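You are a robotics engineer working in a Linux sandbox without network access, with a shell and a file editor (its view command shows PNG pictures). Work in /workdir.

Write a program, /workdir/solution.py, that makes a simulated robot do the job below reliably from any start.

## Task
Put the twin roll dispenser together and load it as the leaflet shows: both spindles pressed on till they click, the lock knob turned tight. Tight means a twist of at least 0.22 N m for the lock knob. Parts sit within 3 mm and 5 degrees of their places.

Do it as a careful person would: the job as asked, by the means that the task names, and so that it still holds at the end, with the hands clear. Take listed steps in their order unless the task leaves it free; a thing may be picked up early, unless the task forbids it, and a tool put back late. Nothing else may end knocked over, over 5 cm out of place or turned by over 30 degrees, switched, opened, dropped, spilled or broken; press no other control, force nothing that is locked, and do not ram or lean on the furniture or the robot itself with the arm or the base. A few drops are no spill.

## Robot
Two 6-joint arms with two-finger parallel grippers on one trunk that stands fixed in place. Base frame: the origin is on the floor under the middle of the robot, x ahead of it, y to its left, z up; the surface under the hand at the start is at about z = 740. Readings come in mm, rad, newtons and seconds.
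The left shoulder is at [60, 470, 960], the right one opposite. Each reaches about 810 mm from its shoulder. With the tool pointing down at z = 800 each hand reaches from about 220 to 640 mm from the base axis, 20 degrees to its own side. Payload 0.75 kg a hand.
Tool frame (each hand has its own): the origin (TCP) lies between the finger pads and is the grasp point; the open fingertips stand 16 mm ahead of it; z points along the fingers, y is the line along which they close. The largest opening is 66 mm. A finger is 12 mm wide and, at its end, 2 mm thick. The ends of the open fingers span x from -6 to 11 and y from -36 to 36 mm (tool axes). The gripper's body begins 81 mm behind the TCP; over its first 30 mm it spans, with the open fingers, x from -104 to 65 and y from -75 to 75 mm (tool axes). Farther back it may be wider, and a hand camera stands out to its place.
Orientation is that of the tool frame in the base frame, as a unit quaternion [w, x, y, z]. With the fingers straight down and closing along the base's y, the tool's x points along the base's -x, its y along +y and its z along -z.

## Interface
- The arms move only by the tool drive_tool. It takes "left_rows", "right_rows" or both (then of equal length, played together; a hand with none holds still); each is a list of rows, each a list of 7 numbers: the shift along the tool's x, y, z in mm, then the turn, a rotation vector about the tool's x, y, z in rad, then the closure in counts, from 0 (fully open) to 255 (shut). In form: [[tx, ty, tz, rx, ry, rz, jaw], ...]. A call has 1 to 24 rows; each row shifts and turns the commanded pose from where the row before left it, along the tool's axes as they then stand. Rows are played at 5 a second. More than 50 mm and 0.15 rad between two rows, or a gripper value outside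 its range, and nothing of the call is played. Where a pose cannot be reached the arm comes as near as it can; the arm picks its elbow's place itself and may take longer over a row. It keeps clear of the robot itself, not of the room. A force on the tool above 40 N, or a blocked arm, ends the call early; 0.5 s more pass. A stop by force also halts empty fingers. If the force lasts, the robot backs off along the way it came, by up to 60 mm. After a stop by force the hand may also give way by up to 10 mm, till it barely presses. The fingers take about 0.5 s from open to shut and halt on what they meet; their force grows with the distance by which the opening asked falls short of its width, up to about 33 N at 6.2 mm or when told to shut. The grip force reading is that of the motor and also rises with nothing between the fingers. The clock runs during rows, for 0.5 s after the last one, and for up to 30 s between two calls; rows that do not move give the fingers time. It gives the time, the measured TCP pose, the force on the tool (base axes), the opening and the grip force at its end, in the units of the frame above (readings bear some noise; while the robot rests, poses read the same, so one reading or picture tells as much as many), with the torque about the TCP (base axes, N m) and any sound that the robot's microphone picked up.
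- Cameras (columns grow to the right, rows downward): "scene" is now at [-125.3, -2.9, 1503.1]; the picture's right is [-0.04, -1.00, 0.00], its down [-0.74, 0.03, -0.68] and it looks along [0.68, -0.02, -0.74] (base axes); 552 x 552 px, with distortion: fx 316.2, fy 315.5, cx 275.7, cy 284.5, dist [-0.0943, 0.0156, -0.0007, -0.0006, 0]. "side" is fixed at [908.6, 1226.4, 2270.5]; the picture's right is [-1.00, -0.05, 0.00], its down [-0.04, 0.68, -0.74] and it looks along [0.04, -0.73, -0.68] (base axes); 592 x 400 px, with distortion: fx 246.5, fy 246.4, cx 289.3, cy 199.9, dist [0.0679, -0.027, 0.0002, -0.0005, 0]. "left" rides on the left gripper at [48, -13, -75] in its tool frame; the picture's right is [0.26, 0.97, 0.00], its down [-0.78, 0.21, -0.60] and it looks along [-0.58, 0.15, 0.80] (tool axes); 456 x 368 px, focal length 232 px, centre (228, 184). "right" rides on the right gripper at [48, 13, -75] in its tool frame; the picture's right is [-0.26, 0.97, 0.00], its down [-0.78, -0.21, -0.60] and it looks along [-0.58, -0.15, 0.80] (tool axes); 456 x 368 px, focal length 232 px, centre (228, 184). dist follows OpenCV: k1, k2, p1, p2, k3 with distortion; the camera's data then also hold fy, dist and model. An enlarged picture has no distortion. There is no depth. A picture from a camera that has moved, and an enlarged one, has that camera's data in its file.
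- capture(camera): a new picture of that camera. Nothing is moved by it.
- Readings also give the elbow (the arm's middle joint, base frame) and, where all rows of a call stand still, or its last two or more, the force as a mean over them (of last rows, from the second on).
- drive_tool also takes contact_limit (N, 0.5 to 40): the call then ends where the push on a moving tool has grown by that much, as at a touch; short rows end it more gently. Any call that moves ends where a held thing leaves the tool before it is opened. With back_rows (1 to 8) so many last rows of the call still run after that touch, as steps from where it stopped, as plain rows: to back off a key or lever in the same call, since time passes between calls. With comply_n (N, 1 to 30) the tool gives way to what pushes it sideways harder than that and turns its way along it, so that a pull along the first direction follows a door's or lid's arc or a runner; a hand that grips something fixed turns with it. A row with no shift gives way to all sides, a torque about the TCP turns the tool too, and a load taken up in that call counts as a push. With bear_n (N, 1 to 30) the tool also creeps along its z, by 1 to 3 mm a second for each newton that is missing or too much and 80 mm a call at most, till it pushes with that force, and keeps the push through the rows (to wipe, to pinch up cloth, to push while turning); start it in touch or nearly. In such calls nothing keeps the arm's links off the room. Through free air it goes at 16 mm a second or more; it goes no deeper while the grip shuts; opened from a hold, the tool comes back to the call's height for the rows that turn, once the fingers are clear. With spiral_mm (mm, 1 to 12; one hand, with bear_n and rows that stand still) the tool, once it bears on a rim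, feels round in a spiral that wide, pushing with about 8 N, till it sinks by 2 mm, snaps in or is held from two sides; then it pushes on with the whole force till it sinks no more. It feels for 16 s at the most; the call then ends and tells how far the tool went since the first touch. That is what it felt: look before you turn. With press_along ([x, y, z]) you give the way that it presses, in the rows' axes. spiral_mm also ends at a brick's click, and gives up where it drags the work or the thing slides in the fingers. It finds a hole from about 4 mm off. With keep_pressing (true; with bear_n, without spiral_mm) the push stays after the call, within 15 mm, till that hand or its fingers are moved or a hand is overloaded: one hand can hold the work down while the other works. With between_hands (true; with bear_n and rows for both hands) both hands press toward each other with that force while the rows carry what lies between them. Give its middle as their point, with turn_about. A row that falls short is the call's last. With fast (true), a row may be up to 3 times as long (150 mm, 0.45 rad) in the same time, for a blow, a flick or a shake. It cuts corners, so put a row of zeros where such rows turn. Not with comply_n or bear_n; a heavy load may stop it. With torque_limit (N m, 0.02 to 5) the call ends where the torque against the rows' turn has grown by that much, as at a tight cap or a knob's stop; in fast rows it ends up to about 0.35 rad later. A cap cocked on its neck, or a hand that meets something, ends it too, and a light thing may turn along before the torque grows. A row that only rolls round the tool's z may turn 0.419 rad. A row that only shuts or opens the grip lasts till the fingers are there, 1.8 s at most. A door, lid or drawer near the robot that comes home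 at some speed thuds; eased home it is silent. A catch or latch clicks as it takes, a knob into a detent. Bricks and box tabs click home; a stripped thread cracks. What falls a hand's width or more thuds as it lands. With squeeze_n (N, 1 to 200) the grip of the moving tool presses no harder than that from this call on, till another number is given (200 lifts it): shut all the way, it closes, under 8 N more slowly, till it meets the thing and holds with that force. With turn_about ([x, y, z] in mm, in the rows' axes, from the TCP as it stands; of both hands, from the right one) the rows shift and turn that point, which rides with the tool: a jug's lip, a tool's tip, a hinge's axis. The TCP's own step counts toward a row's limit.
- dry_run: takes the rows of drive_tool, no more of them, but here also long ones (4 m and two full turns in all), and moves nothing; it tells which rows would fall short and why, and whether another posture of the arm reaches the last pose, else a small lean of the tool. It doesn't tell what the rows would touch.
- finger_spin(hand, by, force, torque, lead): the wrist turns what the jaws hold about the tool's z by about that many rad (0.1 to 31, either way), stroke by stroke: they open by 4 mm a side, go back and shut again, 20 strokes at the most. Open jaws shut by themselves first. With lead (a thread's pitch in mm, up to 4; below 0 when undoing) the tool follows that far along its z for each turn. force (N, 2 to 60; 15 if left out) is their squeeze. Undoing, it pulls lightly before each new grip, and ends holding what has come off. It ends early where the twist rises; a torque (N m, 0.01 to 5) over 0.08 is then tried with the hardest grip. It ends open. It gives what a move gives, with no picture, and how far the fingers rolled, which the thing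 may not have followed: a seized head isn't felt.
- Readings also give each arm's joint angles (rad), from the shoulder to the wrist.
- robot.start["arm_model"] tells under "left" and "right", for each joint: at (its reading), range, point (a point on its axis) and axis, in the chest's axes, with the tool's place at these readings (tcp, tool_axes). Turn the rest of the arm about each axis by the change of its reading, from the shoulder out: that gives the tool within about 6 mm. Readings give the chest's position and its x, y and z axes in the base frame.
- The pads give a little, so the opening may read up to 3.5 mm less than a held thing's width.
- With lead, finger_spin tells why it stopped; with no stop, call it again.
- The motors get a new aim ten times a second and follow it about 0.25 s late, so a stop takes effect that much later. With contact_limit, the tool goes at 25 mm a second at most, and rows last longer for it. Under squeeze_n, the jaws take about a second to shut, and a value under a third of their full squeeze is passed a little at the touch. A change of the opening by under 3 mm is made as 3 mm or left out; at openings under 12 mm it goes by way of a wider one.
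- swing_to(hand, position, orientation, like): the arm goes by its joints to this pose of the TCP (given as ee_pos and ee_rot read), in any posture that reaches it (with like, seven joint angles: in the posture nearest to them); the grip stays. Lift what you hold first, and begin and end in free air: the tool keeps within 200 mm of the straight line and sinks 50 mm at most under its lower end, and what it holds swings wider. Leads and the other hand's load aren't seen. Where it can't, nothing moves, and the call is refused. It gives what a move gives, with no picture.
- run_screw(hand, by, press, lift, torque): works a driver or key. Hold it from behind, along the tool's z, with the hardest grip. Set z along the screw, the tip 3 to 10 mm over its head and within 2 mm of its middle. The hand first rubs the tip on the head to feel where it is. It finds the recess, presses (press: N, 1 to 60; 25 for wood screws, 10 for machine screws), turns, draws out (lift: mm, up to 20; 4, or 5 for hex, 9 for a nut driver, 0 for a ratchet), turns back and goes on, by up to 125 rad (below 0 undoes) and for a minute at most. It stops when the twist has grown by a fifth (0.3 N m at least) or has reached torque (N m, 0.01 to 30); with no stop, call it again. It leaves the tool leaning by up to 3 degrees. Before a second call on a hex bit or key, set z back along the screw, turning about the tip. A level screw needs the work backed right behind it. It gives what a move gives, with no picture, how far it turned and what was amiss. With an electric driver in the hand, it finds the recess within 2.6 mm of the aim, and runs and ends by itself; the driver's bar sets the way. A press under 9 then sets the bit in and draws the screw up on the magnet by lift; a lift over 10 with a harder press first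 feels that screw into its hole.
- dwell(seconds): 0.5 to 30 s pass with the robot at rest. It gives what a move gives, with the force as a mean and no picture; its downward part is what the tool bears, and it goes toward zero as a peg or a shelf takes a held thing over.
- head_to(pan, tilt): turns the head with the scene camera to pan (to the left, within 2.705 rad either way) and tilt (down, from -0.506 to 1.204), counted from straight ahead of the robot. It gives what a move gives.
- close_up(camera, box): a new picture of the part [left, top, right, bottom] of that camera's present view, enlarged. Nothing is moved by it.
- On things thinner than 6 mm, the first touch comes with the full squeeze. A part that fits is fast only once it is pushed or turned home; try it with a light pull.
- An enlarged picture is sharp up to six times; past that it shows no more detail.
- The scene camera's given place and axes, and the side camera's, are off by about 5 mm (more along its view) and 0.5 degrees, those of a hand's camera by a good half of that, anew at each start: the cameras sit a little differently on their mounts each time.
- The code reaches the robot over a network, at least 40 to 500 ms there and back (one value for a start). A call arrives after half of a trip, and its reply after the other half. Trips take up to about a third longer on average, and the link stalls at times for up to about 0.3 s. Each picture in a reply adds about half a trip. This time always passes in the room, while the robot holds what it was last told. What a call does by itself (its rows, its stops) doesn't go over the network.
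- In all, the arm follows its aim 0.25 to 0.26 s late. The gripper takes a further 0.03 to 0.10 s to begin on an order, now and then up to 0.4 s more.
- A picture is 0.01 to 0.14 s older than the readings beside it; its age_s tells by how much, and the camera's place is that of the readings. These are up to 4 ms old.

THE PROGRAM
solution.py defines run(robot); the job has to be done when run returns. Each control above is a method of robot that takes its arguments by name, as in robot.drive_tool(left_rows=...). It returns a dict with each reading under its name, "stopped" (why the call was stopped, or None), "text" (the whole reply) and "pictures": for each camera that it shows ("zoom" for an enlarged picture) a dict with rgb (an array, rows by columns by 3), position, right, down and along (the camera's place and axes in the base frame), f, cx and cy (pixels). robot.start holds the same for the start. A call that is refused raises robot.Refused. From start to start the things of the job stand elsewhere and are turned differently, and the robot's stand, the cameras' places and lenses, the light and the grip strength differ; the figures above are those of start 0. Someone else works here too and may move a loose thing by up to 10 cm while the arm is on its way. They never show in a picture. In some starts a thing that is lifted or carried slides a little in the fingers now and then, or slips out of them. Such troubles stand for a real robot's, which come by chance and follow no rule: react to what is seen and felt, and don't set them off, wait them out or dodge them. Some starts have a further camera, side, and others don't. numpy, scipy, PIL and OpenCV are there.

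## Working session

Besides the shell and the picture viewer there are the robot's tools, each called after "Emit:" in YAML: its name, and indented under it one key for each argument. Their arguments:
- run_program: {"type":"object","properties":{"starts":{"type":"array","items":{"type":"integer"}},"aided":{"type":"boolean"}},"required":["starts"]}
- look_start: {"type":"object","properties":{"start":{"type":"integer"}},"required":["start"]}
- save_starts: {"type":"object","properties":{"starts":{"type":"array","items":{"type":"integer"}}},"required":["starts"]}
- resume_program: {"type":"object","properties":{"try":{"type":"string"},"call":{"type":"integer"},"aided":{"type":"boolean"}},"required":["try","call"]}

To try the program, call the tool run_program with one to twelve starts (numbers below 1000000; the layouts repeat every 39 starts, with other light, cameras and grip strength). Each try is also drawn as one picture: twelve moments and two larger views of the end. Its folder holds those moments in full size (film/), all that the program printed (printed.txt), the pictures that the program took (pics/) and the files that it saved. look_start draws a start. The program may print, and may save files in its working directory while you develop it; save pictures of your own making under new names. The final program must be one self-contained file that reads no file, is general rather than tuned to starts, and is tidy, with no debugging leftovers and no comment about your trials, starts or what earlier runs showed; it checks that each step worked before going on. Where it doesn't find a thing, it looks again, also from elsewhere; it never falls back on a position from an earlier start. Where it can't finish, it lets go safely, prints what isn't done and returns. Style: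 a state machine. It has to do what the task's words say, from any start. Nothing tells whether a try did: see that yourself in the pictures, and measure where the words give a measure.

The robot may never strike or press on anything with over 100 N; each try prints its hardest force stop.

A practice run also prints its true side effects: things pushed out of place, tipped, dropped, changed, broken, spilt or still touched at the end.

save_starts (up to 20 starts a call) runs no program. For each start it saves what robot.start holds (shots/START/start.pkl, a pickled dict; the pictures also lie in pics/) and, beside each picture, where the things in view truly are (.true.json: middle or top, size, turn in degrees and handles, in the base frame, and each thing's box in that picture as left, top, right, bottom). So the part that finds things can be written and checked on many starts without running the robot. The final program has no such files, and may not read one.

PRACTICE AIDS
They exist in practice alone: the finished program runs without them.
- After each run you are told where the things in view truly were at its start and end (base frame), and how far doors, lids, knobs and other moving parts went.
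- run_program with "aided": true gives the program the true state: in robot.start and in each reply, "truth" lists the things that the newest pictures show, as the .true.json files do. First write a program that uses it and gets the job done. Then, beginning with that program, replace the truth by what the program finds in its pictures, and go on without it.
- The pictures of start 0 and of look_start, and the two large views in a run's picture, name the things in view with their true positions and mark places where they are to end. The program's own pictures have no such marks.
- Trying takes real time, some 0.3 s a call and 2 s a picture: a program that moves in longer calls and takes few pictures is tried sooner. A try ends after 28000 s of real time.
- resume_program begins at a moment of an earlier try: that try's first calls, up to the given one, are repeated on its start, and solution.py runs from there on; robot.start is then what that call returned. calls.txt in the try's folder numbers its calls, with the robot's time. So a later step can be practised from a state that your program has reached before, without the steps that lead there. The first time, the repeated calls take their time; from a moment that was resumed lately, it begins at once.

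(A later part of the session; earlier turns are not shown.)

```bash
cd /workdir && ls && wc -l src/* && cat hook.py && cat build.py && cat ed.py && cat rs
```

```text
an1.py
an10.py
an11.py
an12.py
an13.py
an14.py
an15.py
an16.py
an17.py
an18.py
an2.py
an3.py
an4.py
an5.py
an6.py
an7.py
an8.py
an9.py
build.py
dev.py
e.py
e2.py
ed.py
exp_base.py
hook.py
lay.py
pics
plotplan.py
resume.txt
rs
runs
sh.py
shots
simplan.py
snap.py
solution.py
sp.sh
src
start0
t1.py
tmp
tools.py
viz.py
  159 src/10_base.py
  145 src/20_view.py
   66 src/25_calib.py
  227 src/30_hand.py
  179 src/40_shapes.py
  249 src/45_vision.py
  192 src/50_bench.py
  398 src/60_plan.py
  427 src/70_job.py
 2042 total
def STOP(job,name):
    if name in('regrip','release') and job.move.thing.shape is KNOB: tru(job,'k',0)
    return name=='recover'
import glob,sys
src=''.join(open(f).read() for f in sorted(glob.glob('/workdir/src/*.py')))
if __name__=='__main__':
    extra=''.join('\n\n'+open(f).read() for f in sys.argv[1:])
    open('/workdir/solution.py','w').write(src+extra)
def edit(p):
    global s,path
    import glob
    path=glob.glob('/workdir/src/%s*'%p)[0] if p[0].isdigit() else p; s=open(path).read()
def rep(a,b,new):
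    global s
    assert s.count(a)==1,(a,s.count(a))
    i=s.index(a); j=s.index(b,i) if b else len(s); s=s[:i]+new+s[j:]; open(path,'w').write(s)
def sub(a,b):
    global s
    assert s.count(a)==1,(a,s.count(a)); s=s.replace(a,b); open(path,'w').write(s)
#!/bin/bash
# rs RUN CALL STATE : set the resume point
cd /workdir; f=$(ls runs/$(printf %03d $1)_*/snap_$2_$3.pkl 2>/dev/null | head -1); [ -z "$f" ] && f=$(ls runs/$(printf %03d $1)_*/snap_$2[._]*pkl | head -1); echo "/workdir/$f $3" > resume.txt; cat resume.txt; python3 build.py dev.py
```

```bash
cd /workdir && cat src/70_job*
```

```text
# ------------------------------------------------------------------ the job

# Postures for the calibration, for the right arm: x, y, z, then pitch, tilt and roll in degrees.
TOUR = ((340, -470, 960, 0, 0, 0), (330, -250, 1000, -15, 0, 0), (380, -80, 950, 0, 0, -69),
        (420, -130, 960, 22, 0, 75), (520, -300, 950, 15, 0, 143), (520, -440, 960, 0, 0, -143),
        (450, -540, 1000, -10, 0, 75), (400, -350, 950, 0, 22, 29), (420, -220, 950, 0, -22, -29),
        (470, -30, 960, 35, 0, 0))


# The twist reading at which the knob counts as tight: what is asked for, plus the wrist's own friction.
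TIGHT = 0.22 + 0.1
LEAD = 1.25 / (2 * np.pi)


def tour_posture(x, y, z, pitch, tilt, roll):
    facing = turn(Z, np.arctan2(*(np.array([x, y]) - shoulder("right")[:2])[::-1]))
    return joints_for("right", shift(x, y, z) @ facing @ turn(X, tilt * DEG) @ pointing(0, pitch * DEG, roll * DEG))


def around(points, margin):
    """Corners of a box around some points."""
    return np.array(list(itertools.product(*zip(points.min(0) - margin, points.max(0) + margin))))


def holds(hand, thing):
    """Whether the shut fingers stand as far apart as the thing is wide."""
    return max(HANDLING[thing.shape].width - 7, 1) < hand.width < HANDLING[thing.shape].width + 7


class Job:
    """The state machine. Each state is a method that does its work and returns the next state.

    calibrate -> survey -> check -> choose -> approach -> grip -> transport -> align -> insert
    (-> press or tighten) -> release -> survey, until all seats are filled. search looks for a
    part that the survey does not show. A Trouble leads to recover, and too many to give_up.
    """

    MOST_SETBACKS = 20
    MOST_STROKES = 13

    def __init__(self, robot):
        self.rig, self.bench, self.seats = Rig(robot), Bench(), leaflet()
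        self.wood_tones, self.move, self.setbacks = {}, None, 0
        self.strokes, self.snug = 0, False

    def run(self, state):
        while state:
            try:
                state = state()
            except Trouble as trouble:
                state = self.after(trouble)

    def after(self, trouble):
        print(f"Setback: {trouble}.")
        self.setbacks += 1
        return self.recover if self.setbacks < self.MOST_SETBACKS else self.give_up

    # -------- helpers

    @property
    def plate(self):
        return self.bench.one(PLATE)

    @property
    def empty(self):
        return [seat for seat in self.seats if not seat.part]

    def load_of(self, hand):
        return next((thing for thing in self.bench.things if thing.carrier is hand), None)

    def travel(self, hand, pose):
        """Take a hand and what it holds over everything to a pose, or as low over it as is free."""
        load = self.load_of(hand)
        points = hand_points(hand.width)
        reliefs = [self.bench.relief(margin, *[load] if load else []) for margin in (21, 9, 3)]
        if load:
            points = np.vstack([points, carry(inverse(hand.pose), skin(self.bench.with_riders(load), 16))])
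            pose = shift(z=reliefs[0].depth(pose[None], points)[0] + 25) @ pose
        path = route(hand, hand.pose, pose, points, reliefs)
        if path is None:
            raise Trouble(f"there is no way for the {hand.side} hand")
        hand.follow(path)

    def park(self, hand):
        """Take a hand out of the scene camera's way; with a load it stays over the bench."""
        if self.load_of(hand):
            self.travel(hand, self.rig.calibration.tool(hand.side, hand.q * (0, 1, 1, 1, 1, 1)))
        elif abs(hand.q - PARKED).max() > 0.1:
            self.travel(hand, self.rig.calibration.tool(hand.side, PARKED))
            hand.swing(PARKED)

    def look(self, camera, points):
        view = self.rig.view(camera, points)
        return [sort_colours(view, self.wood_tones)] if view else []

    def arms(self):
        return [body for hand in self.rig.hands.values() for body in hand.bodies("scene")]

    def hiding(self, thing):
        return self.bench.hiding(thing, self.arms())

    def goal(self, height=0.0):
        """The pose of the moved thing at some height over its goal."""
        return shift(z=height) @ (self.plate.pose if self.move.seat else UPRIGHT) @ self.move.goal

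    def tool_at(self, height):
        return self.goal(height) @ inverse(self.move.thing.local)

    def height(self):
        return self.move.thing.middle[2] - carry(self.goal(), self.move.thing.shape.middle[None])[0, 2]

    def sink(self, floor, force=9.0, step=9.0):
        """Lower the held thing to a height over its goal, or till it is held up by a force; gives the height."""
        hand, push = self.move.hand, 0
        while (height := self.height()) > floor + 2 and push < 25:
            hand.go(self.tool_at(max(height - step, floor)), 4, push)
            self.confirm_hold()
            if self.height() > height - 1:
                if hand.force > force:
                    break
                push, step = push + 5, min(step, 5)
        return self.height()

    def confirm_hold(self):
        if not holds(self.move.hand, self.move.thing):
            raise Trouble(f"the {self.move.thing.shape.name} is not in the hand")

    def inspect(self):
        """Look where the plate is and how the held thing lies in the fingers."""
        move, hand, thing = self.move, self.move.hand, self.move.thing
        points = around(np.vstack([thing.points, self.plate.points]) if move.seat else thing.points, 12)
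        views = self.look(hand.side, points) + self.look("scene", points)
        if move.seat:
            score = self.bench.track(self.plate, views, self.arms())
            if score is not None and score < SURE:
                raise Trouble("the back plate is no longer where it was")
        before, fits = thing.local, []
        for swing in (0, -12, 12, -24, 24):
            thing.local = turn(Y, swing * DEG) @ before
            fits.append((judge(thing, views, self.hiding(thing), IN_HAND, frame=hand.pose) or 0, thing.local))
            if fits[-1][0] > 0.6:
                break
        score, thing.local = max(fits, key=lambda entry: entry[0])
        if score < 0.4:
            thing.local = before
            raise Trouble(f"the {thing.shape.name} does not show in the hand")

    # -------- states

    def calibrate(self):
        """Fit the errors of the cameras and the arms to the grain of the bench."""
        rig = self.rig
        for hand in rig.hands.values():
            hand.swing(PARKED)
        tiles = [rig.picture("scene", around(np.array([[x, y, TABLE]]), (125, 125, 0)))
                 for x in (370, 660) for y in range(-560, 561, 280)]
        given = picture_pose(tiles[0])
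        grain = BenchMap([View("scene", tile, given) for tile in tiles])
        for side, hand in rig.hands.items():
            for stop in TOUR:
                hand.swing(tour_posture(*stop))
                picture = rig.picture(side)
                view = View(side, picture, picture_pose(picture))
                matches = grain.locate(view)
                if matches:
                    rig.calibration.add(view, picture_pose(picture), hand.q, matches, given)
            hand.swing(PARKED)
        rig.calibration.solve(given)
        return self.survey

    def survey(self):
        """With the arms out of the way, find where everything stands."""
        bench = self.bench
        for hand in self.rig.hands.values():
            self.park(hand)
        tiles = [self.rig.view("scene", around(np.array([[560, y, TABLE]]), (350, 190, 0)))
                 for y in (-185, 185, -555, 555)]
        view = sort_colours(BenchMap(tiles).view, self.wood_tones)
        if not bench.top.any():
            bench.outline_top(view)
        bench.update(view, self.arms())
        return self.check if self.plate else self.search

    def check(self):
        """See that the part that was put on last sits in its place."""
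        seat = self.move and self.move.seat
        if seat and seat.part:
            part = seat.part
            views = self.look("scene", around(np.vstack([part.points, self.plate.points]), 12))
            self.bench.track(self.plate, views, self.arms())
            seen = Thing(part.shape, part.pose)
            score = judge(seen, views, self.hiding(part), ANYHOW)
        return self.choose

    def search(self):
        """Look for missing parts from above, with the hand cameras."""
        raise Trouble("a part is missing")

    def choose(self):
        """Plan the next move: a part to its seat or to a stopover, or the plate into better reach."""
        if not self.empty:
            print("The dispenser is put together and loaded.")
            return None
        shape = self.empty[0].shape
        if not self.bench.loose(shape):
            return self.search
        self.move = Strategy(self.rig, self.bench, self.empty).next_move()
        if not self.move:
            raise Trouble(f"there is no way to fit the {shape.name}")
        return self.transport if self.move.thing.carrier else self.approach

    def approach(self):
        """Bring the open hand over the thing and see that it is still there."""
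        move, hand, thing = self.move, self.move.hand, self.move.thing
        hand.jaw = hand.counts(HANDLING[thing.shape].opening)
        self.travel(hand, shift(z=PICK_HOVER) @ thing.pose @ move.grip)
        before = thing.middle
        score = self.bench.track(thing, self.look(hand.side, around(thing.points, 15)), hand.bodies(hand.side))
        if (score or 0) < SURE or length(thing.middle - before) > 10:
            raise Trouble(f"the {thing.shape.name} is no longer where it was")
        return self.grip

    def grip(self):
        """Lower the fingers around the thing, step by step in case they meet something, and shut them."""
        move, hand, thing = self.move, self.move.hand, self.move.thing
        way, pick = HANDLING[thing.shape], thing.pose @ move.grip
        hand.settle(shift(z=PICK_HOVER - 10) @ pick, 2.0)
        for height in (20, 4):
            hand.go(shift(z=height) @ pick, 8)
            if hand.pose[2, 3] > pick[2, 3] + height + 6:
                raise Trouble(f"the fingers met something over the {thing.shape.name}")
        hand.settle(pick, 1.2)
        hand.open(0, squeeze_n=way.squeeze)
        self.confirm_hold()
        thing.put_on(hand)
        thing.local = shift(y=inverse(move.grip)[1, 3] - thing.local[1, 3]) @ thing.local
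        hand.load = sum(other.shape.mass for other in self.bench.things if thing in (other, other.carrier))
        return self.transport

    def transport(self):
        """Carry the thing over everything until it is right above its goal."""
        move, hand = self.move, self.move.hand
        move.grip = inverse(move.thing.local)
        path = Planner(self.rig, self.bench, move.thing).carrying(move, hand.pose)
        if path is None:
            raise Trouble(f"there is no way to carry the {move.thing.shape.name}")
        above = length(path[:, :2, 3] - path[-1, :2, 3]) < 0.1
        hand.follow(path[:above.argmax() + 1])
        self.confirm_hold()
        return self.align

    def align(self):
        """Set the thing just over its goal by what the cameras show."""
        move, hand, thing = self.move, self.move.hand, self.move.thing
        for _ in range(4):
            planned = self.tool_at(0)
            self.inspect()
            if length(carry(planned, FINGER.points) - carry(self.tool_at(0), FINGER.points)).max() > 12:
                return self.choose
            miss = length(thing.points - carry(self.goal(move.hover), thing.shape.points)).max()
            if self.height() > move.hover + 10:
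                hand.go(self.tool_at(self.height()))
            hand.settle(self.tool_at(move.hover), 0.9 if move.seat else 3.0, thing.local[:3, 3])
            if miss < 3 or not move.seat:
                break
        return {SHUTTER: self.slot_in, COVER: self.close, KNOB: self.thread}.get(thing.shape, self.enter) if move.seat else self.lower

    def enter(self):
        """Start the thing onto its peg or spindle; where it catches, try again a little to each side."""
        move, goal, mouth = self.move, self.move.goal, self.move.seat.mouth
        for radius, angle in [(0, 0), *itertools.product((1.7, 3.2), np.arange(0, 720, 144) * DEG)]:
            move.goal = shift(radius * np.cos(angle), radius * np.sin(angle)) @ goal
            if radius:
                move.hand.settle(self.tool_at(mouth + 4), 0.9, move.thing.local[:3, 3])
            if self.sink(mouth - 7) < mouth - 4:
                return self.press if move.thing.shape is SPINDLE else self.lower
        raise Trouble(f"the {move.thing.shape.name} does not find its way on")

    def lower(self):
        """Lower the thing to where it is let go."""
        self.sink(self.move.rise + 6 if self.move.rise else -2)
        return self.release

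    def close(self):
        """Lower the cover over the rolls and turn it to and fro on the plate's rim until it drops in."""
        move, goal = self.move, self.move.goal
        if self.sink(95) > 101:
            raise Trouble("the cover does not pass the rolls")
        move.hand.go(self.tool_at(50), 8)
        move.hand.settle(self.tool_at(32), 0.9, move.thing.local[:3, 3])
        for twist in (0, 1, -1, 2, -2, 3, -3):
            move.goal = goal @ turn(Z, twist * DEG)
            if self.sink(-2, 6) < 4:
                return self.release
        raise Trouble("the cover does not drop into the plate's rim")

    def slot_in(self):
        """Dip the shutter's corner under the fingers into the slot, slide it to the slot's end and set it upright."""
        move, hand, mouth = self.move, self.move.hand, self.move.seat.mouth
        end = np.sign(inverse(move.thing.local)[0, 3])
        corner = shift(end * SHUTTER.high[0])

        def lead(inset, across, height, tilt):
            pose = self.goal(height) @ corner @ shift(-end * inset, across) @ turn(Y, end * tilt * DEG) @ inverse(corner)
            hand.go(pose @ inverse(move.thing.local), 2, push=0)
            return (inverse(self.goal() @ corner) @ move.thing.pose @ corner)[:3, 3]

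        lead(4, 0, mouth + 3, 6)
        for across in (0, 0, 1.5, -1.5, 2.5, -2.5, 3.5, -3.5):
            _, across, height = lead(4, across, mouth - 3.5, 6)
            if height < mouth - 2:
                break
        else:
            raise Trouble("the shutter does not find its slot")
        along = lead(-4, across, mouth - 4, 6)[0]
        lead(-end * along - 1, across, mouth - 4, 0)
        move.goal = move.goal @ shift(along, across)
        return self.lower

    def press(self):
        """Push a spindle down until it clicks."""
        hand = self.move.hand
        for push in range(14, 85, 7):
            reply = hand.go(self.tool_at(max(0, self.height() - 4)), 4, push)
            if "snap" in reply["text"] or reply["stopped"]:
                break
        hand.go(self.tool_at(0), push=0)
        if "snap" not in reply["text"]:
            raise Trouble("the spindle did not click")
        return self.release

    def thread(self):
        """Set the knob on the post with the wrist turned back, and see that a first stroke draws it on."""
        move, hand, knob = self.move, self.move.hand, self.move.thing
        hand.roll(-hand.ROLL_RANGE - hand.rolled, 0.41)
        move.goal = move.goal @ turn(Z, heading(knob.pose) - heading(self.goal()))
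        aim = np.zeros(2)
        for _ in range(4):
            hand.settle(shift(*aim) @ self.tool_at(move.seat.mouth + 3), 0.6, knob.local[:3, 3])
            touch = self.sink(0, 5, 3)
            miss = (knob.pose - self.goal())[:2, 3]
            aim -= 0.5 * miss
            if length(miss) < 1:
                break
        stroke = np.arange(0, 2 * hand.ROLL_RANGE, 0.14)
        hand.follow(self.goal(touch - 1 - LEAD * stroke) @ turn(Z, -stroke) @ inverse(knob.local), push=4)
        if 0.5 < touch - self.height() < 3.5:
            self.inspect()
            if length((knob.pose - self.goal())[:2, 3]) < 1.8:
                return self.regrip
        hand.roll(-hand.ROLL_RANGE - 0.2 - hand.rolled, 0.41)
        hand.go(shift(z=12) @ hand.pose, 3, push=0)
        raise Trouble("the lock knob does not catch the thread")

    def screw(self):
        """Turn the knob by one stroke, pushing so that the dispenser does not turn along."""
        hand = self.move.hand
        hand.bear_down(8)
        self.snug = bool(hand.roll(hand.ROLL_RANGE - hand.rolled, 0.24, torque_limit=0.15)["stopped"])
        return self.regrip

    def tighten(self):
        """Turn the snug knob on in small steps until the twist shows that it is tight."""
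        hand, twists, held = self.move.hand, [0], 0
        hand.bear_down(12)
        while len(twists) < 16 and held < TIGHT + 0.08 and self.height() > -4:
            hand.roll(0.08, 0.1)
            twists.append(hand.twist)
            held = max(held, np.mean(twists[-2:]))
        self.snug = held > TIGHT / 2
        return self.release if held > TIGHT else self.regrip

    def regrip(self):
        """Let the knob go, turn the wrist back and take the knob again where the camera shows it."""
        hand, knob = self.move.hand, self.move.thing
        hand.go(hand.pose, push=0)
        hand.open(HANDLING[KNOB].opening)
        knob.put_on(self.plate)
        self.strokes += 1
        if self.strokes > self.MOST_STROKES:
            return self.give_up
        hand.roll(-KNOB.period * int((hand.ROLL_RANGE + 0.1 + hand.rolled) / KNOB.period), 0.41)
        seen = Thing(KNOB, shift(*knob.pose[:3, 3]) @ turn(Z, heading(knob.pose)))
        views = self.look(hand.side, around(knob.points, 10))
        if (judge(seen, views, hand.bodies(hand.side), ON_POST) or 0) > SURE:
            knob.pose = seen.pose
        yaw = heading(hand.pose) + wrap(6 * (heading(knob.pose) - heading(hand.pose))) / 6
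        hand.settle(shift(*knob.pose[:3, 3] + (0, 0, 24)) @ turn(Z, yaw) @ turn(X, np.pi), 1.0)
        hand.open(0)
        knob.put_on(hand)
        if not holds(hand, knob):
            self.strokes = 0
            raise Trouble("the lock knob is not on the post")
        return self.tighten if self.snug else self.screw

    def release(self):
        move, hand, thing = self.move, self.move.hand, self.move.thing
        hand.load = 0.0
        hand.go(hand.pose, push=0)
        hand.open(HANDLING[thing.shape].opening)
        thing.put_on(self.plate if move.seat else None)
        thing.pose = self.goal()
        if move.seat:
            move.seat.part = thing
        return self.survey

    def recover(self):
        """Let go of what is not properly held, and take stock."""
        for hand in self.rig.hands.values():
            load = self.load_of(hand)
            if load and not holds(hand, load):
                self.bench.put_down(load)
                hand.load = 0.0
            if self.move and hand is self.move.hand and not self.load_of(hand):
                hand.open(HANDLING[self.move.thing.shape].opening)
        return self.survey

    def give_up(self):
        print("Not done:", ", ".join(seat.shape.name for seat in self.empty))
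        return None


def run(robot):
    job = Job(robot)
    job.run(job.calibrate)
```

```bash
cd /workdir && cat src/10_base.py src/30_hand.py
```

```text
"""Put the twin roll dispenser together and load it as its leaflet shows.

The program is a state machine (see Job). It calibrates the cameras and the
arms on the grain of the bench, finds the parts, carries the back plate to a
spot within good reach and then fits the spindles, brake rings, rolls, shutter,
cover and lock knob. Every step is checked before the next one begins.

Lengths are in mm and angles in rad. A pose is a 4 x 4 matrix in the base frame.
"""
import functools
import itertools
from dataclasses import dataclass, field

import cv2
import numpy as np
from scipy.ndimage import gaussian_filter1d
from scipy.optimize import least_squares
from scipy.spatial import ConvexHull
from scipy.spatial.transform import Rotation

TABLE = 740.0
DEG = np.pi / 180
X, Y, Z = 0, 1, 2


# ----------------------------------------------------------------- geometry

def turn(axis, angle):
    """Pose(s) turned about a coordinate axis."""
    angle = np.asarray(angle, float)
    pose = np.zeros(angle.shape + (4, 4))
    i, j = (axis + 1) % 3, (axis + 2) % 3
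    pose[..., axis, axis] = pose[..., 3, 3] = 1
    pose[..., i, i] = pose[..., j, j] = np.cos(angle)
    pose[..., j, i] = np.sin(angle)
    pose[..., i, j] = -np.sin(angle)
    return pose


def shift(x=0.0, y=0.0, z=0.0):
    """Pose(s) shifted without a turn."""
    offset = np.stack(np.broadcast_arrays(x, y, z), -1)
    pose = np.broadcast_to(np.eye(4), offset.shape[:-1] + (4, 4)).copy()
    pose[..., :3, 3] = offset
    return pose


def make_pose(rotation, position):
    pose = np.eye(4)
    pose[:3, :3], pose[:3, 3] = rotation, position
    return pose


def nudge(step):
    """Pose from a shift and a rotation vector."""
    return make_pose(cv2.Rodrigues(np.asarray(step[3:], float))[0], step[:3])


def as_step(pose):
    """Shift and rotation vector of a pose."""
    return np.r_[pose[:3, 3], Rotation.from_matrix(pose[:3, :3]).as_rotvec()]


def inverse(pose):
    return np.linalg.inv(pose)


def carry(pose, points):
    """Points (n, 3) taken along by pose(s)."""
    return points @ np.swapaxes(pose[..., :3, :3], -1, -2) + pose[..., None, :3, 3]


def length(vectors):
    return np.linalg.norm(vectors, axis=-1)


def unit(vectors):
    return vectors / np.maximum(length(vectors), 1e-9)[..., None]


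def heading(pose):
    return np.arctan2(pose[..., 1, 0], pose[..., 0, 0])


def lean(pose):
    """Angle between a pose's z axis and the vertical."""
    return np.arccos(np.clip(pose[..., 2, 2], -1, 1))


def lies(pose):
    return 45 * DEG < lean(pose) < 135 * DEG


def wrap(angle):
    return (angle + np.pi) % (2 * np.pi) - np.pi


def pointing(yaw, pitch=0.0, roll=0.0):
    """Tool attitude: fingers down, leaning by pitch toward yaw, rolled about themselves."""
    return turn(Z, yaw) @ turn(Y, np.pi - np.asarray(pitch)) @ turn(Z, roll)


# --------------------------------------------------------------- kinematics

SIDES = {"left": -1.0, "right": 1.0}
UPPER_ARM = (59.55, 300.0)
FOREARM = 300.0
HAND = 199.7
JOINT_LOW = np.array([-1.5, -1.2, 0.42, -2.2, 0.26, -2.85])
JOINT_HIGH = np.array([1.5, 1.2, 2.75, 2.2, 2.10, 2.85])


def shoulder(side):
    return np.array([60.0, -470.0 * SIDES[side], 960.0])


def link_poses(side, q):
    """Poses of the six links, each at its joint, and of the tool."""
    q, sign = np.asarray(q, float), SIDES[side]
    waist = shift(*shoulder(side)) @ turn(Z, sign * q[..., 0])
    upper = waist @ turn(Y, q[..., 1])
    elbow = upper @ shift(UPPER_ARM[0], 0, UPPER_ARM[1]) @ turn(Y, q[..., 2])
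    fore = elbow @ shift(z=FOREARM) @ turn(Z, sign * q[..., 3])
    wrist = fore @ turn(Y, q[..., 4])
    hand = wrist @ turn(Z, sign * q[..., 5])
    return waist, upper, elbow, fore, wrist, hand, hand @ shift(z=HAND)


def tool_pose(side, q):
    return link_poses(side, q)[-1]


def joints_for(side, pose):
    """Elbow-up joint angles for tool pose(s); nan where the arm is too short."""
    sign = SIDES[side]
    wrist = pose[..., :3, 3] - HAND * pose[..., :3, 2] - shoulder(side)
    azimuth = np.arctan2(wrist[..., 1], wrist[..., 0])
    radius = length(wrist[..., :2])
    upper, crook = np.hypot(*UPPER_ARM), np.arctan2(*UPPER_ARM)
    cosine = (length(wrist) ** 2 - upper ** 2 - FOREARM ** 2) / (2 * upper * FOREARM)
    bend = np.arccos(np.where(abs(cosine) <= 1, cosine, np.nan))
    q1 = (np.arctan2(radius, wrist[..., 2]) - crook
          - np.arctan2(FOREARM * np.sin(bend), upper + FOREARM * np.cos(bend)))
    rest = turn(Y, -(q1 + bend + crook)) @ turn(Z, -azimuth) @ pose
    return np.stack([sign * azimuth, q1, bend + crook,
                     sign * np.arctan2(rest[..., 1, 2], rest[..., 0, 2]),
                     np.arccos(np.clip(rest[..., 2, 2], -1, 1)),
                     sign * np.arctan2(rest[..., 2, 1], -rest[..., 2, 0])], -1)


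def within_limits(q, slack=0.0):
    return ((q >= JOINT_LOW - slack) & (q <= JOINT_HIGH + slack)).all(-1)


def strain(q):
    """How awkward postures are: 0 well inside the joints' limits, inf beyond them."""
    room = np.minimum(q - JOINT_LOW, JOINT_HIGH - q)
    cost = np.square(np.maximum(1 - room / 0.35, 0)).sum(-1) + 0.15 * q[..., 3] ** 2
    return np.where(within_limits(q), cost, np.inf)


# -------------------------------------------------------------------- hands

class Trouble(Exception):
    """A move did not go as planned; the job takes stock before it goes on."""


def joint_loads(side, q, load):
    """Torques (N m) that the arm's weight and a load (kg) put on the joints."""
    links = link_poses(side, q)
    masses = ((1, 0.8, (42, 0, 210)), (2, 0.6, (0, 0, 150)), (4, 0.9, (0, 0, 90)), (5, load, (0, 0, HAND)))
    torques = np.zeros(np.shape(q))
    for joint, axis in ((1, Y), (2, Y), (3, Z), (4, Y)):
        link = links[joint]
        direction = link[..., :3, axis] * (SIDES[side] if axis == Z else 1)
        for carrier, mass, centre in masses:
            if carrier >= joint:
                arm = carry(links[carrier], np.array([centre]))[..., 0, :] - link[..., :3, 3]
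                torques[..., joint] -= 0.00981 * mass * np.cross(direction, arm)[..., 2]
    return torques


def between(start, end, steps):
    """Poses along the straight way from one pose to another, without the first."""
    spin = as_step(inverse(start) @ end)[3:]
    return np.array([make_pose(start[:3, :3] @ cv2.Rodrigues(spin * t)[0],
                               start[:3, 3] + t * (end[:3, 3] - start[:3, 3]))
                     for t in np.arange(1, steps + 1) / steps])


class Hand:
    """One arm with its gripper, steered to true poses in spite of its soft joints.

    A joint rests short of its command by a sag that grows with its torque and by
    a band of friction on the side that it came from. The commands lead by both,
    and what is left over is learnt from move to move.
    """

    SAG = np.array([0, 2.8, 2.6, 3.0, 3.0, 0]) / 1000
    BAND = np.array([1.0, 3.0, 2.0, 1.2, 1.5, 1.5]) / 1000
    BAND_PER_TORQUE = np.array([0, 1.25, 1.2, 0, 0, 0]) / 1000
    OPENING = 66.0
    ROLL_RANGE = 2.7

    def __init__(self, rig, side):
        self.rig, self.side = rig, side
        self.read(rig.robot.start)
        self.command = self.read_pose
        self.ways, self.extra_sag, self.extra_band = np.zeros((3, 6))
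        self.jaw, self.load = 0, 0.0

    def read(self, reply):
        w, x, y, z = reply[self.side + "_ee_rot"]
        self.read_pose = make_pose(Rotation.from_quat([x, y, z, w]).as_matrix(), reply[self.side + "_ee_pos"])
        self.q = joints_for(self.side, self.read_pose)
        if np.isnan(self.q).any():
            self.q = np.delete(reply[self.side + "_joint angles"], 2)
        self.width = reply[self.side + "_grip_width"]
        self.force = reply.get(self.side + "_mean force", reply[self.side + "_ft_force"])[2]
        self.twist = reply[self.side + "_wrist_torque"][2]

    @property
    def pose(self):
        return self.rig.calibration.tool(self.side, self.q)

    @property
    def rolled(self):
        """How far the wrist is turned about the tool's z axis."""
        return SIDES[self.side] * self.q[5]

    def bodies(self, camera):
        """What of this arm may hide things from a camera."""
        bodies = [(self.pose @ pose, solid) for pose, solid in gripper_bodies(self.width)]
        if camera == self.side:
            return bodies[:2]
        return bodies + [(link, ARM_LINK) for link in link_poses(self.side, self.q)[1:3]]

    def joints(self, poses):
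        q = self.rig.calibration.joints(self.side, poses)
        if np.isnan(q).any():
            raise Trouble(f"the {self.side} arm does not reach")
        return q

    def commands(self, path, push=0.0):
        """Commanded poses that take the joints along a path, with some downward push (N) to spare."""
        ways = []
        for step in np.diff(np.vstack([self.q, path]), axis=0):
            self.ways = np.where(abs(step) > 1e-3, np.sign(step), self.ways)
            ways.append(self.ways)
        torques = joint_loads(self.side, path, self.load - push / 9.81)
        band = self.BAND + self.BAND_PER_TORQUE * abs(torques) + self.extra_band
        return tool_pose(self.side, path - self.SAG * torques + self.extra_sag + np.array(ways) * band)

    def learn(self, target):
        miss = np.clip(target - self.q, -0.012, 0.012)
        self.extra_sag = np.clip(self.extra_sag + 0.6 * miss, -0.03, 0.03)
        self.extra_band = np.clip(self.extra_band + 0.08 * miss * self.ways, -self.BAND, 2 * self.BAND)

    def drive(self, rows, **options):
        """Play rows of six numbers at the present jaw; gives the last reply."""
        rows = [[*map(float, row), self.jaw] for row in rows]
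        for first in range(0, len(rows), 24):
            reply = self.rig.act("drive_tool", **{self.side + "_rows": rows[first:first + 24]}, **options)
            if reply["stopped"]:
                self.command = self.read_pose
                break
        return reply

    def follow(self, poses, push=None):
        """Take the tool through true poses: with a push where it may touch, else through free air."""
        path = self.joints(poses)
        rows = []
        for command in self.commands(path, push or 0.0):
            step = as_step(inverse(self.command) @ command)
            parts = int(max(length(step[:3]) / 48, length(step[3:]) / 0.145)) + 1
            for pose in between(self.command, command, parts):
                rows.append(as_step(inverse(self.command) @ pose))
                self.command = pose
        reply = self.drive(rows + [np.zeros(6)] * 2)
        if push is None:
            if reply["stopped"]:
                raise Trouble(f"the {self.side} hand was stopped: {reply['stopped']}")
            if length(self.pose[:3, 3] - poses[-1, :3, 3]) > 30:
                self.command = self.read_pose
                raise Trouble(f"the {self.side} hand did not get to its aim")
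            self.learn(path[-1])
        return reply

    def go(self, pose, pace=20.0, push=None):
        """Move straight to a true pose, by pace mm a row at most."""
        step = as_step(inverse(self.pose) @ pose)
        steps = int(max(length(step[:3]) / pace, length(step[3:]) / 0.1)) + 2
        return self.follow(between(self.pose, pose, steps), push)

    def settle(self, pose, tolerance=0.6, point=(0, 0, 0)):
        """Go to a pose and correct until a point of the tool is within the tolerance."""
        point = np.array([point], float)
        for _ in range(5):
            miss = (carry(pose, point) - carry(self.pose, point))[0]
            if length(as_step(inverse(self.pose) @ pose)[3:]) > 0.008:
                self.go(pose)
            elif length(miss * [1, 1, 0.4]) > tolerance:
                self.go(shift(*miss) @ self.pose)
            else:
                break

    def bear_down(self, force):
        """Push down on what is held until the force shows."""
        rest = shift(z=-2) @ self.pose
        for push in range(force, force + 30, 6):
            if self.force < force:
                self.go(rest, push=push)

    def roll(self, angle, pace, **options):
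        """Turn the wrist alone, by pace rad a row at most."""
        rows = int(abs(angle) / pace) + 1
        self.command = self.command @ turn(Z, angle)
        return self.drive([[0, 0, 0, 0, 0, angle / rows]] * rows + [np.zeros(6)] * 2, **options)

    def swing(self, q):
        """Go by the joints to a posture."""
        self.command = self.commands(np.array([q]))[0]
        x, y, z, w = Rotation.from_matrix(self.command[:3, :3]).as_quat()
        reply = self.rig.act("swing_to", hand=self.side, position=self.command[:3, 3].tolist(),
                             orientation=[w, x, y, z], like=np.insert(q, 2, 0).tolist())
        if reply["stopped"]:
            self.command = self.read_pose
            raise Trouble(f"the {self.side} arm was stopped: {reply['stopped']}")

    def counts(self, width):
        return int(round(255 * (1 - width / self.OPENING)))

    def open(self, width, **options):
        self.jaw = self.counts(width)
        return self.drive([np.zeros(6)] * 2, **options)


class Rig:
    """The robot with its calibration: both hands and the cameras."""

    def __init__(self, robot):
        self.robot, self.calibration = robot, Calibration()
        self.hands = {side: Hand(self, side) for side in SIDES}
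        self.lenses = {camera: dict(robot.start["pictures"][camera]) for camera in ("scene", *SIDES)}
        self.mounts = {side: inverse(hand.read_pose) @ picture_pose(self.lenses[side])
                       for side, hand in self.hands.items()}

    def act(self, control, **arguments):
        try:
            reply = getattr(self.robot, control)(**arguments)
        except self.robot.Refused as refusal:
            raise Trouble(f"{control} was refused: {refusal}") from None
        for hand in self.hands.values():
            hand.read(reply)
        return reply

    def camera_pose(self, camera, picture=None):
        """True pose of a camera, now or when it took a picture."""
        if camera == "scene":
            return self.calibration.camera_pose(camera, picture_pose(picture or self.lenses[camera]))
        hand = self.hands[camera]
        given = picture_pose(picture) if picture else hand.read_pose @ self.mounts[camera]
        return self.calibration.camera_pose(camera, given, hand.q)

    def picture(self, camera, points=None):
        """A hand camera's whole picture, or any camera's enlarged one around some points."""
        if points is None:
            return self.robot.capture(camera=camera)["pictures"][camera]
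        lens = self.lenses[camera]
        size = np.array(lens["rgb"].shape[1::-1])
        local = carry(inverse(self.camera_pose(camera)), np.asarray(points, float))
        local[:, 2] = np.maximum(local[:, 2], 0.58 * length(local[:, :2]))
        matrix = np.array([[lens["f"], 0, lens["cx"]], [0, lens.get("fy", lens["f"]), lens["cy"]], [0, 0, 1]])
        pixels = cv2.projectPoints(local, np.zeros(3), np.zeros(3), matrix,
                                   np.array(lens.get("dist", np.zeros(5))))[0][:, 0]
        low, high = np.clip(pixels.min(0), 0, size), np.clip(pixels.max(0), 0, size)
        if (high - low).min() < 1:
            return None
        extent = size * np.clip(((high - low) / size).max(), 0.17, 1)
        corner = np.clip((low + high - extent) / 2, 0, size - extent)
        box = np.round(np.r_[corner, corner + extent]).astype(int).tolist()
        return self.robot.close_up(camera=camera, box=box)["pictures"]["zoom"]

    def view(self, camera, points=None):
        picture = self.picture(camera, points)
        return picture and View(camera, picture, self.camera_pose(camera, picture))
```

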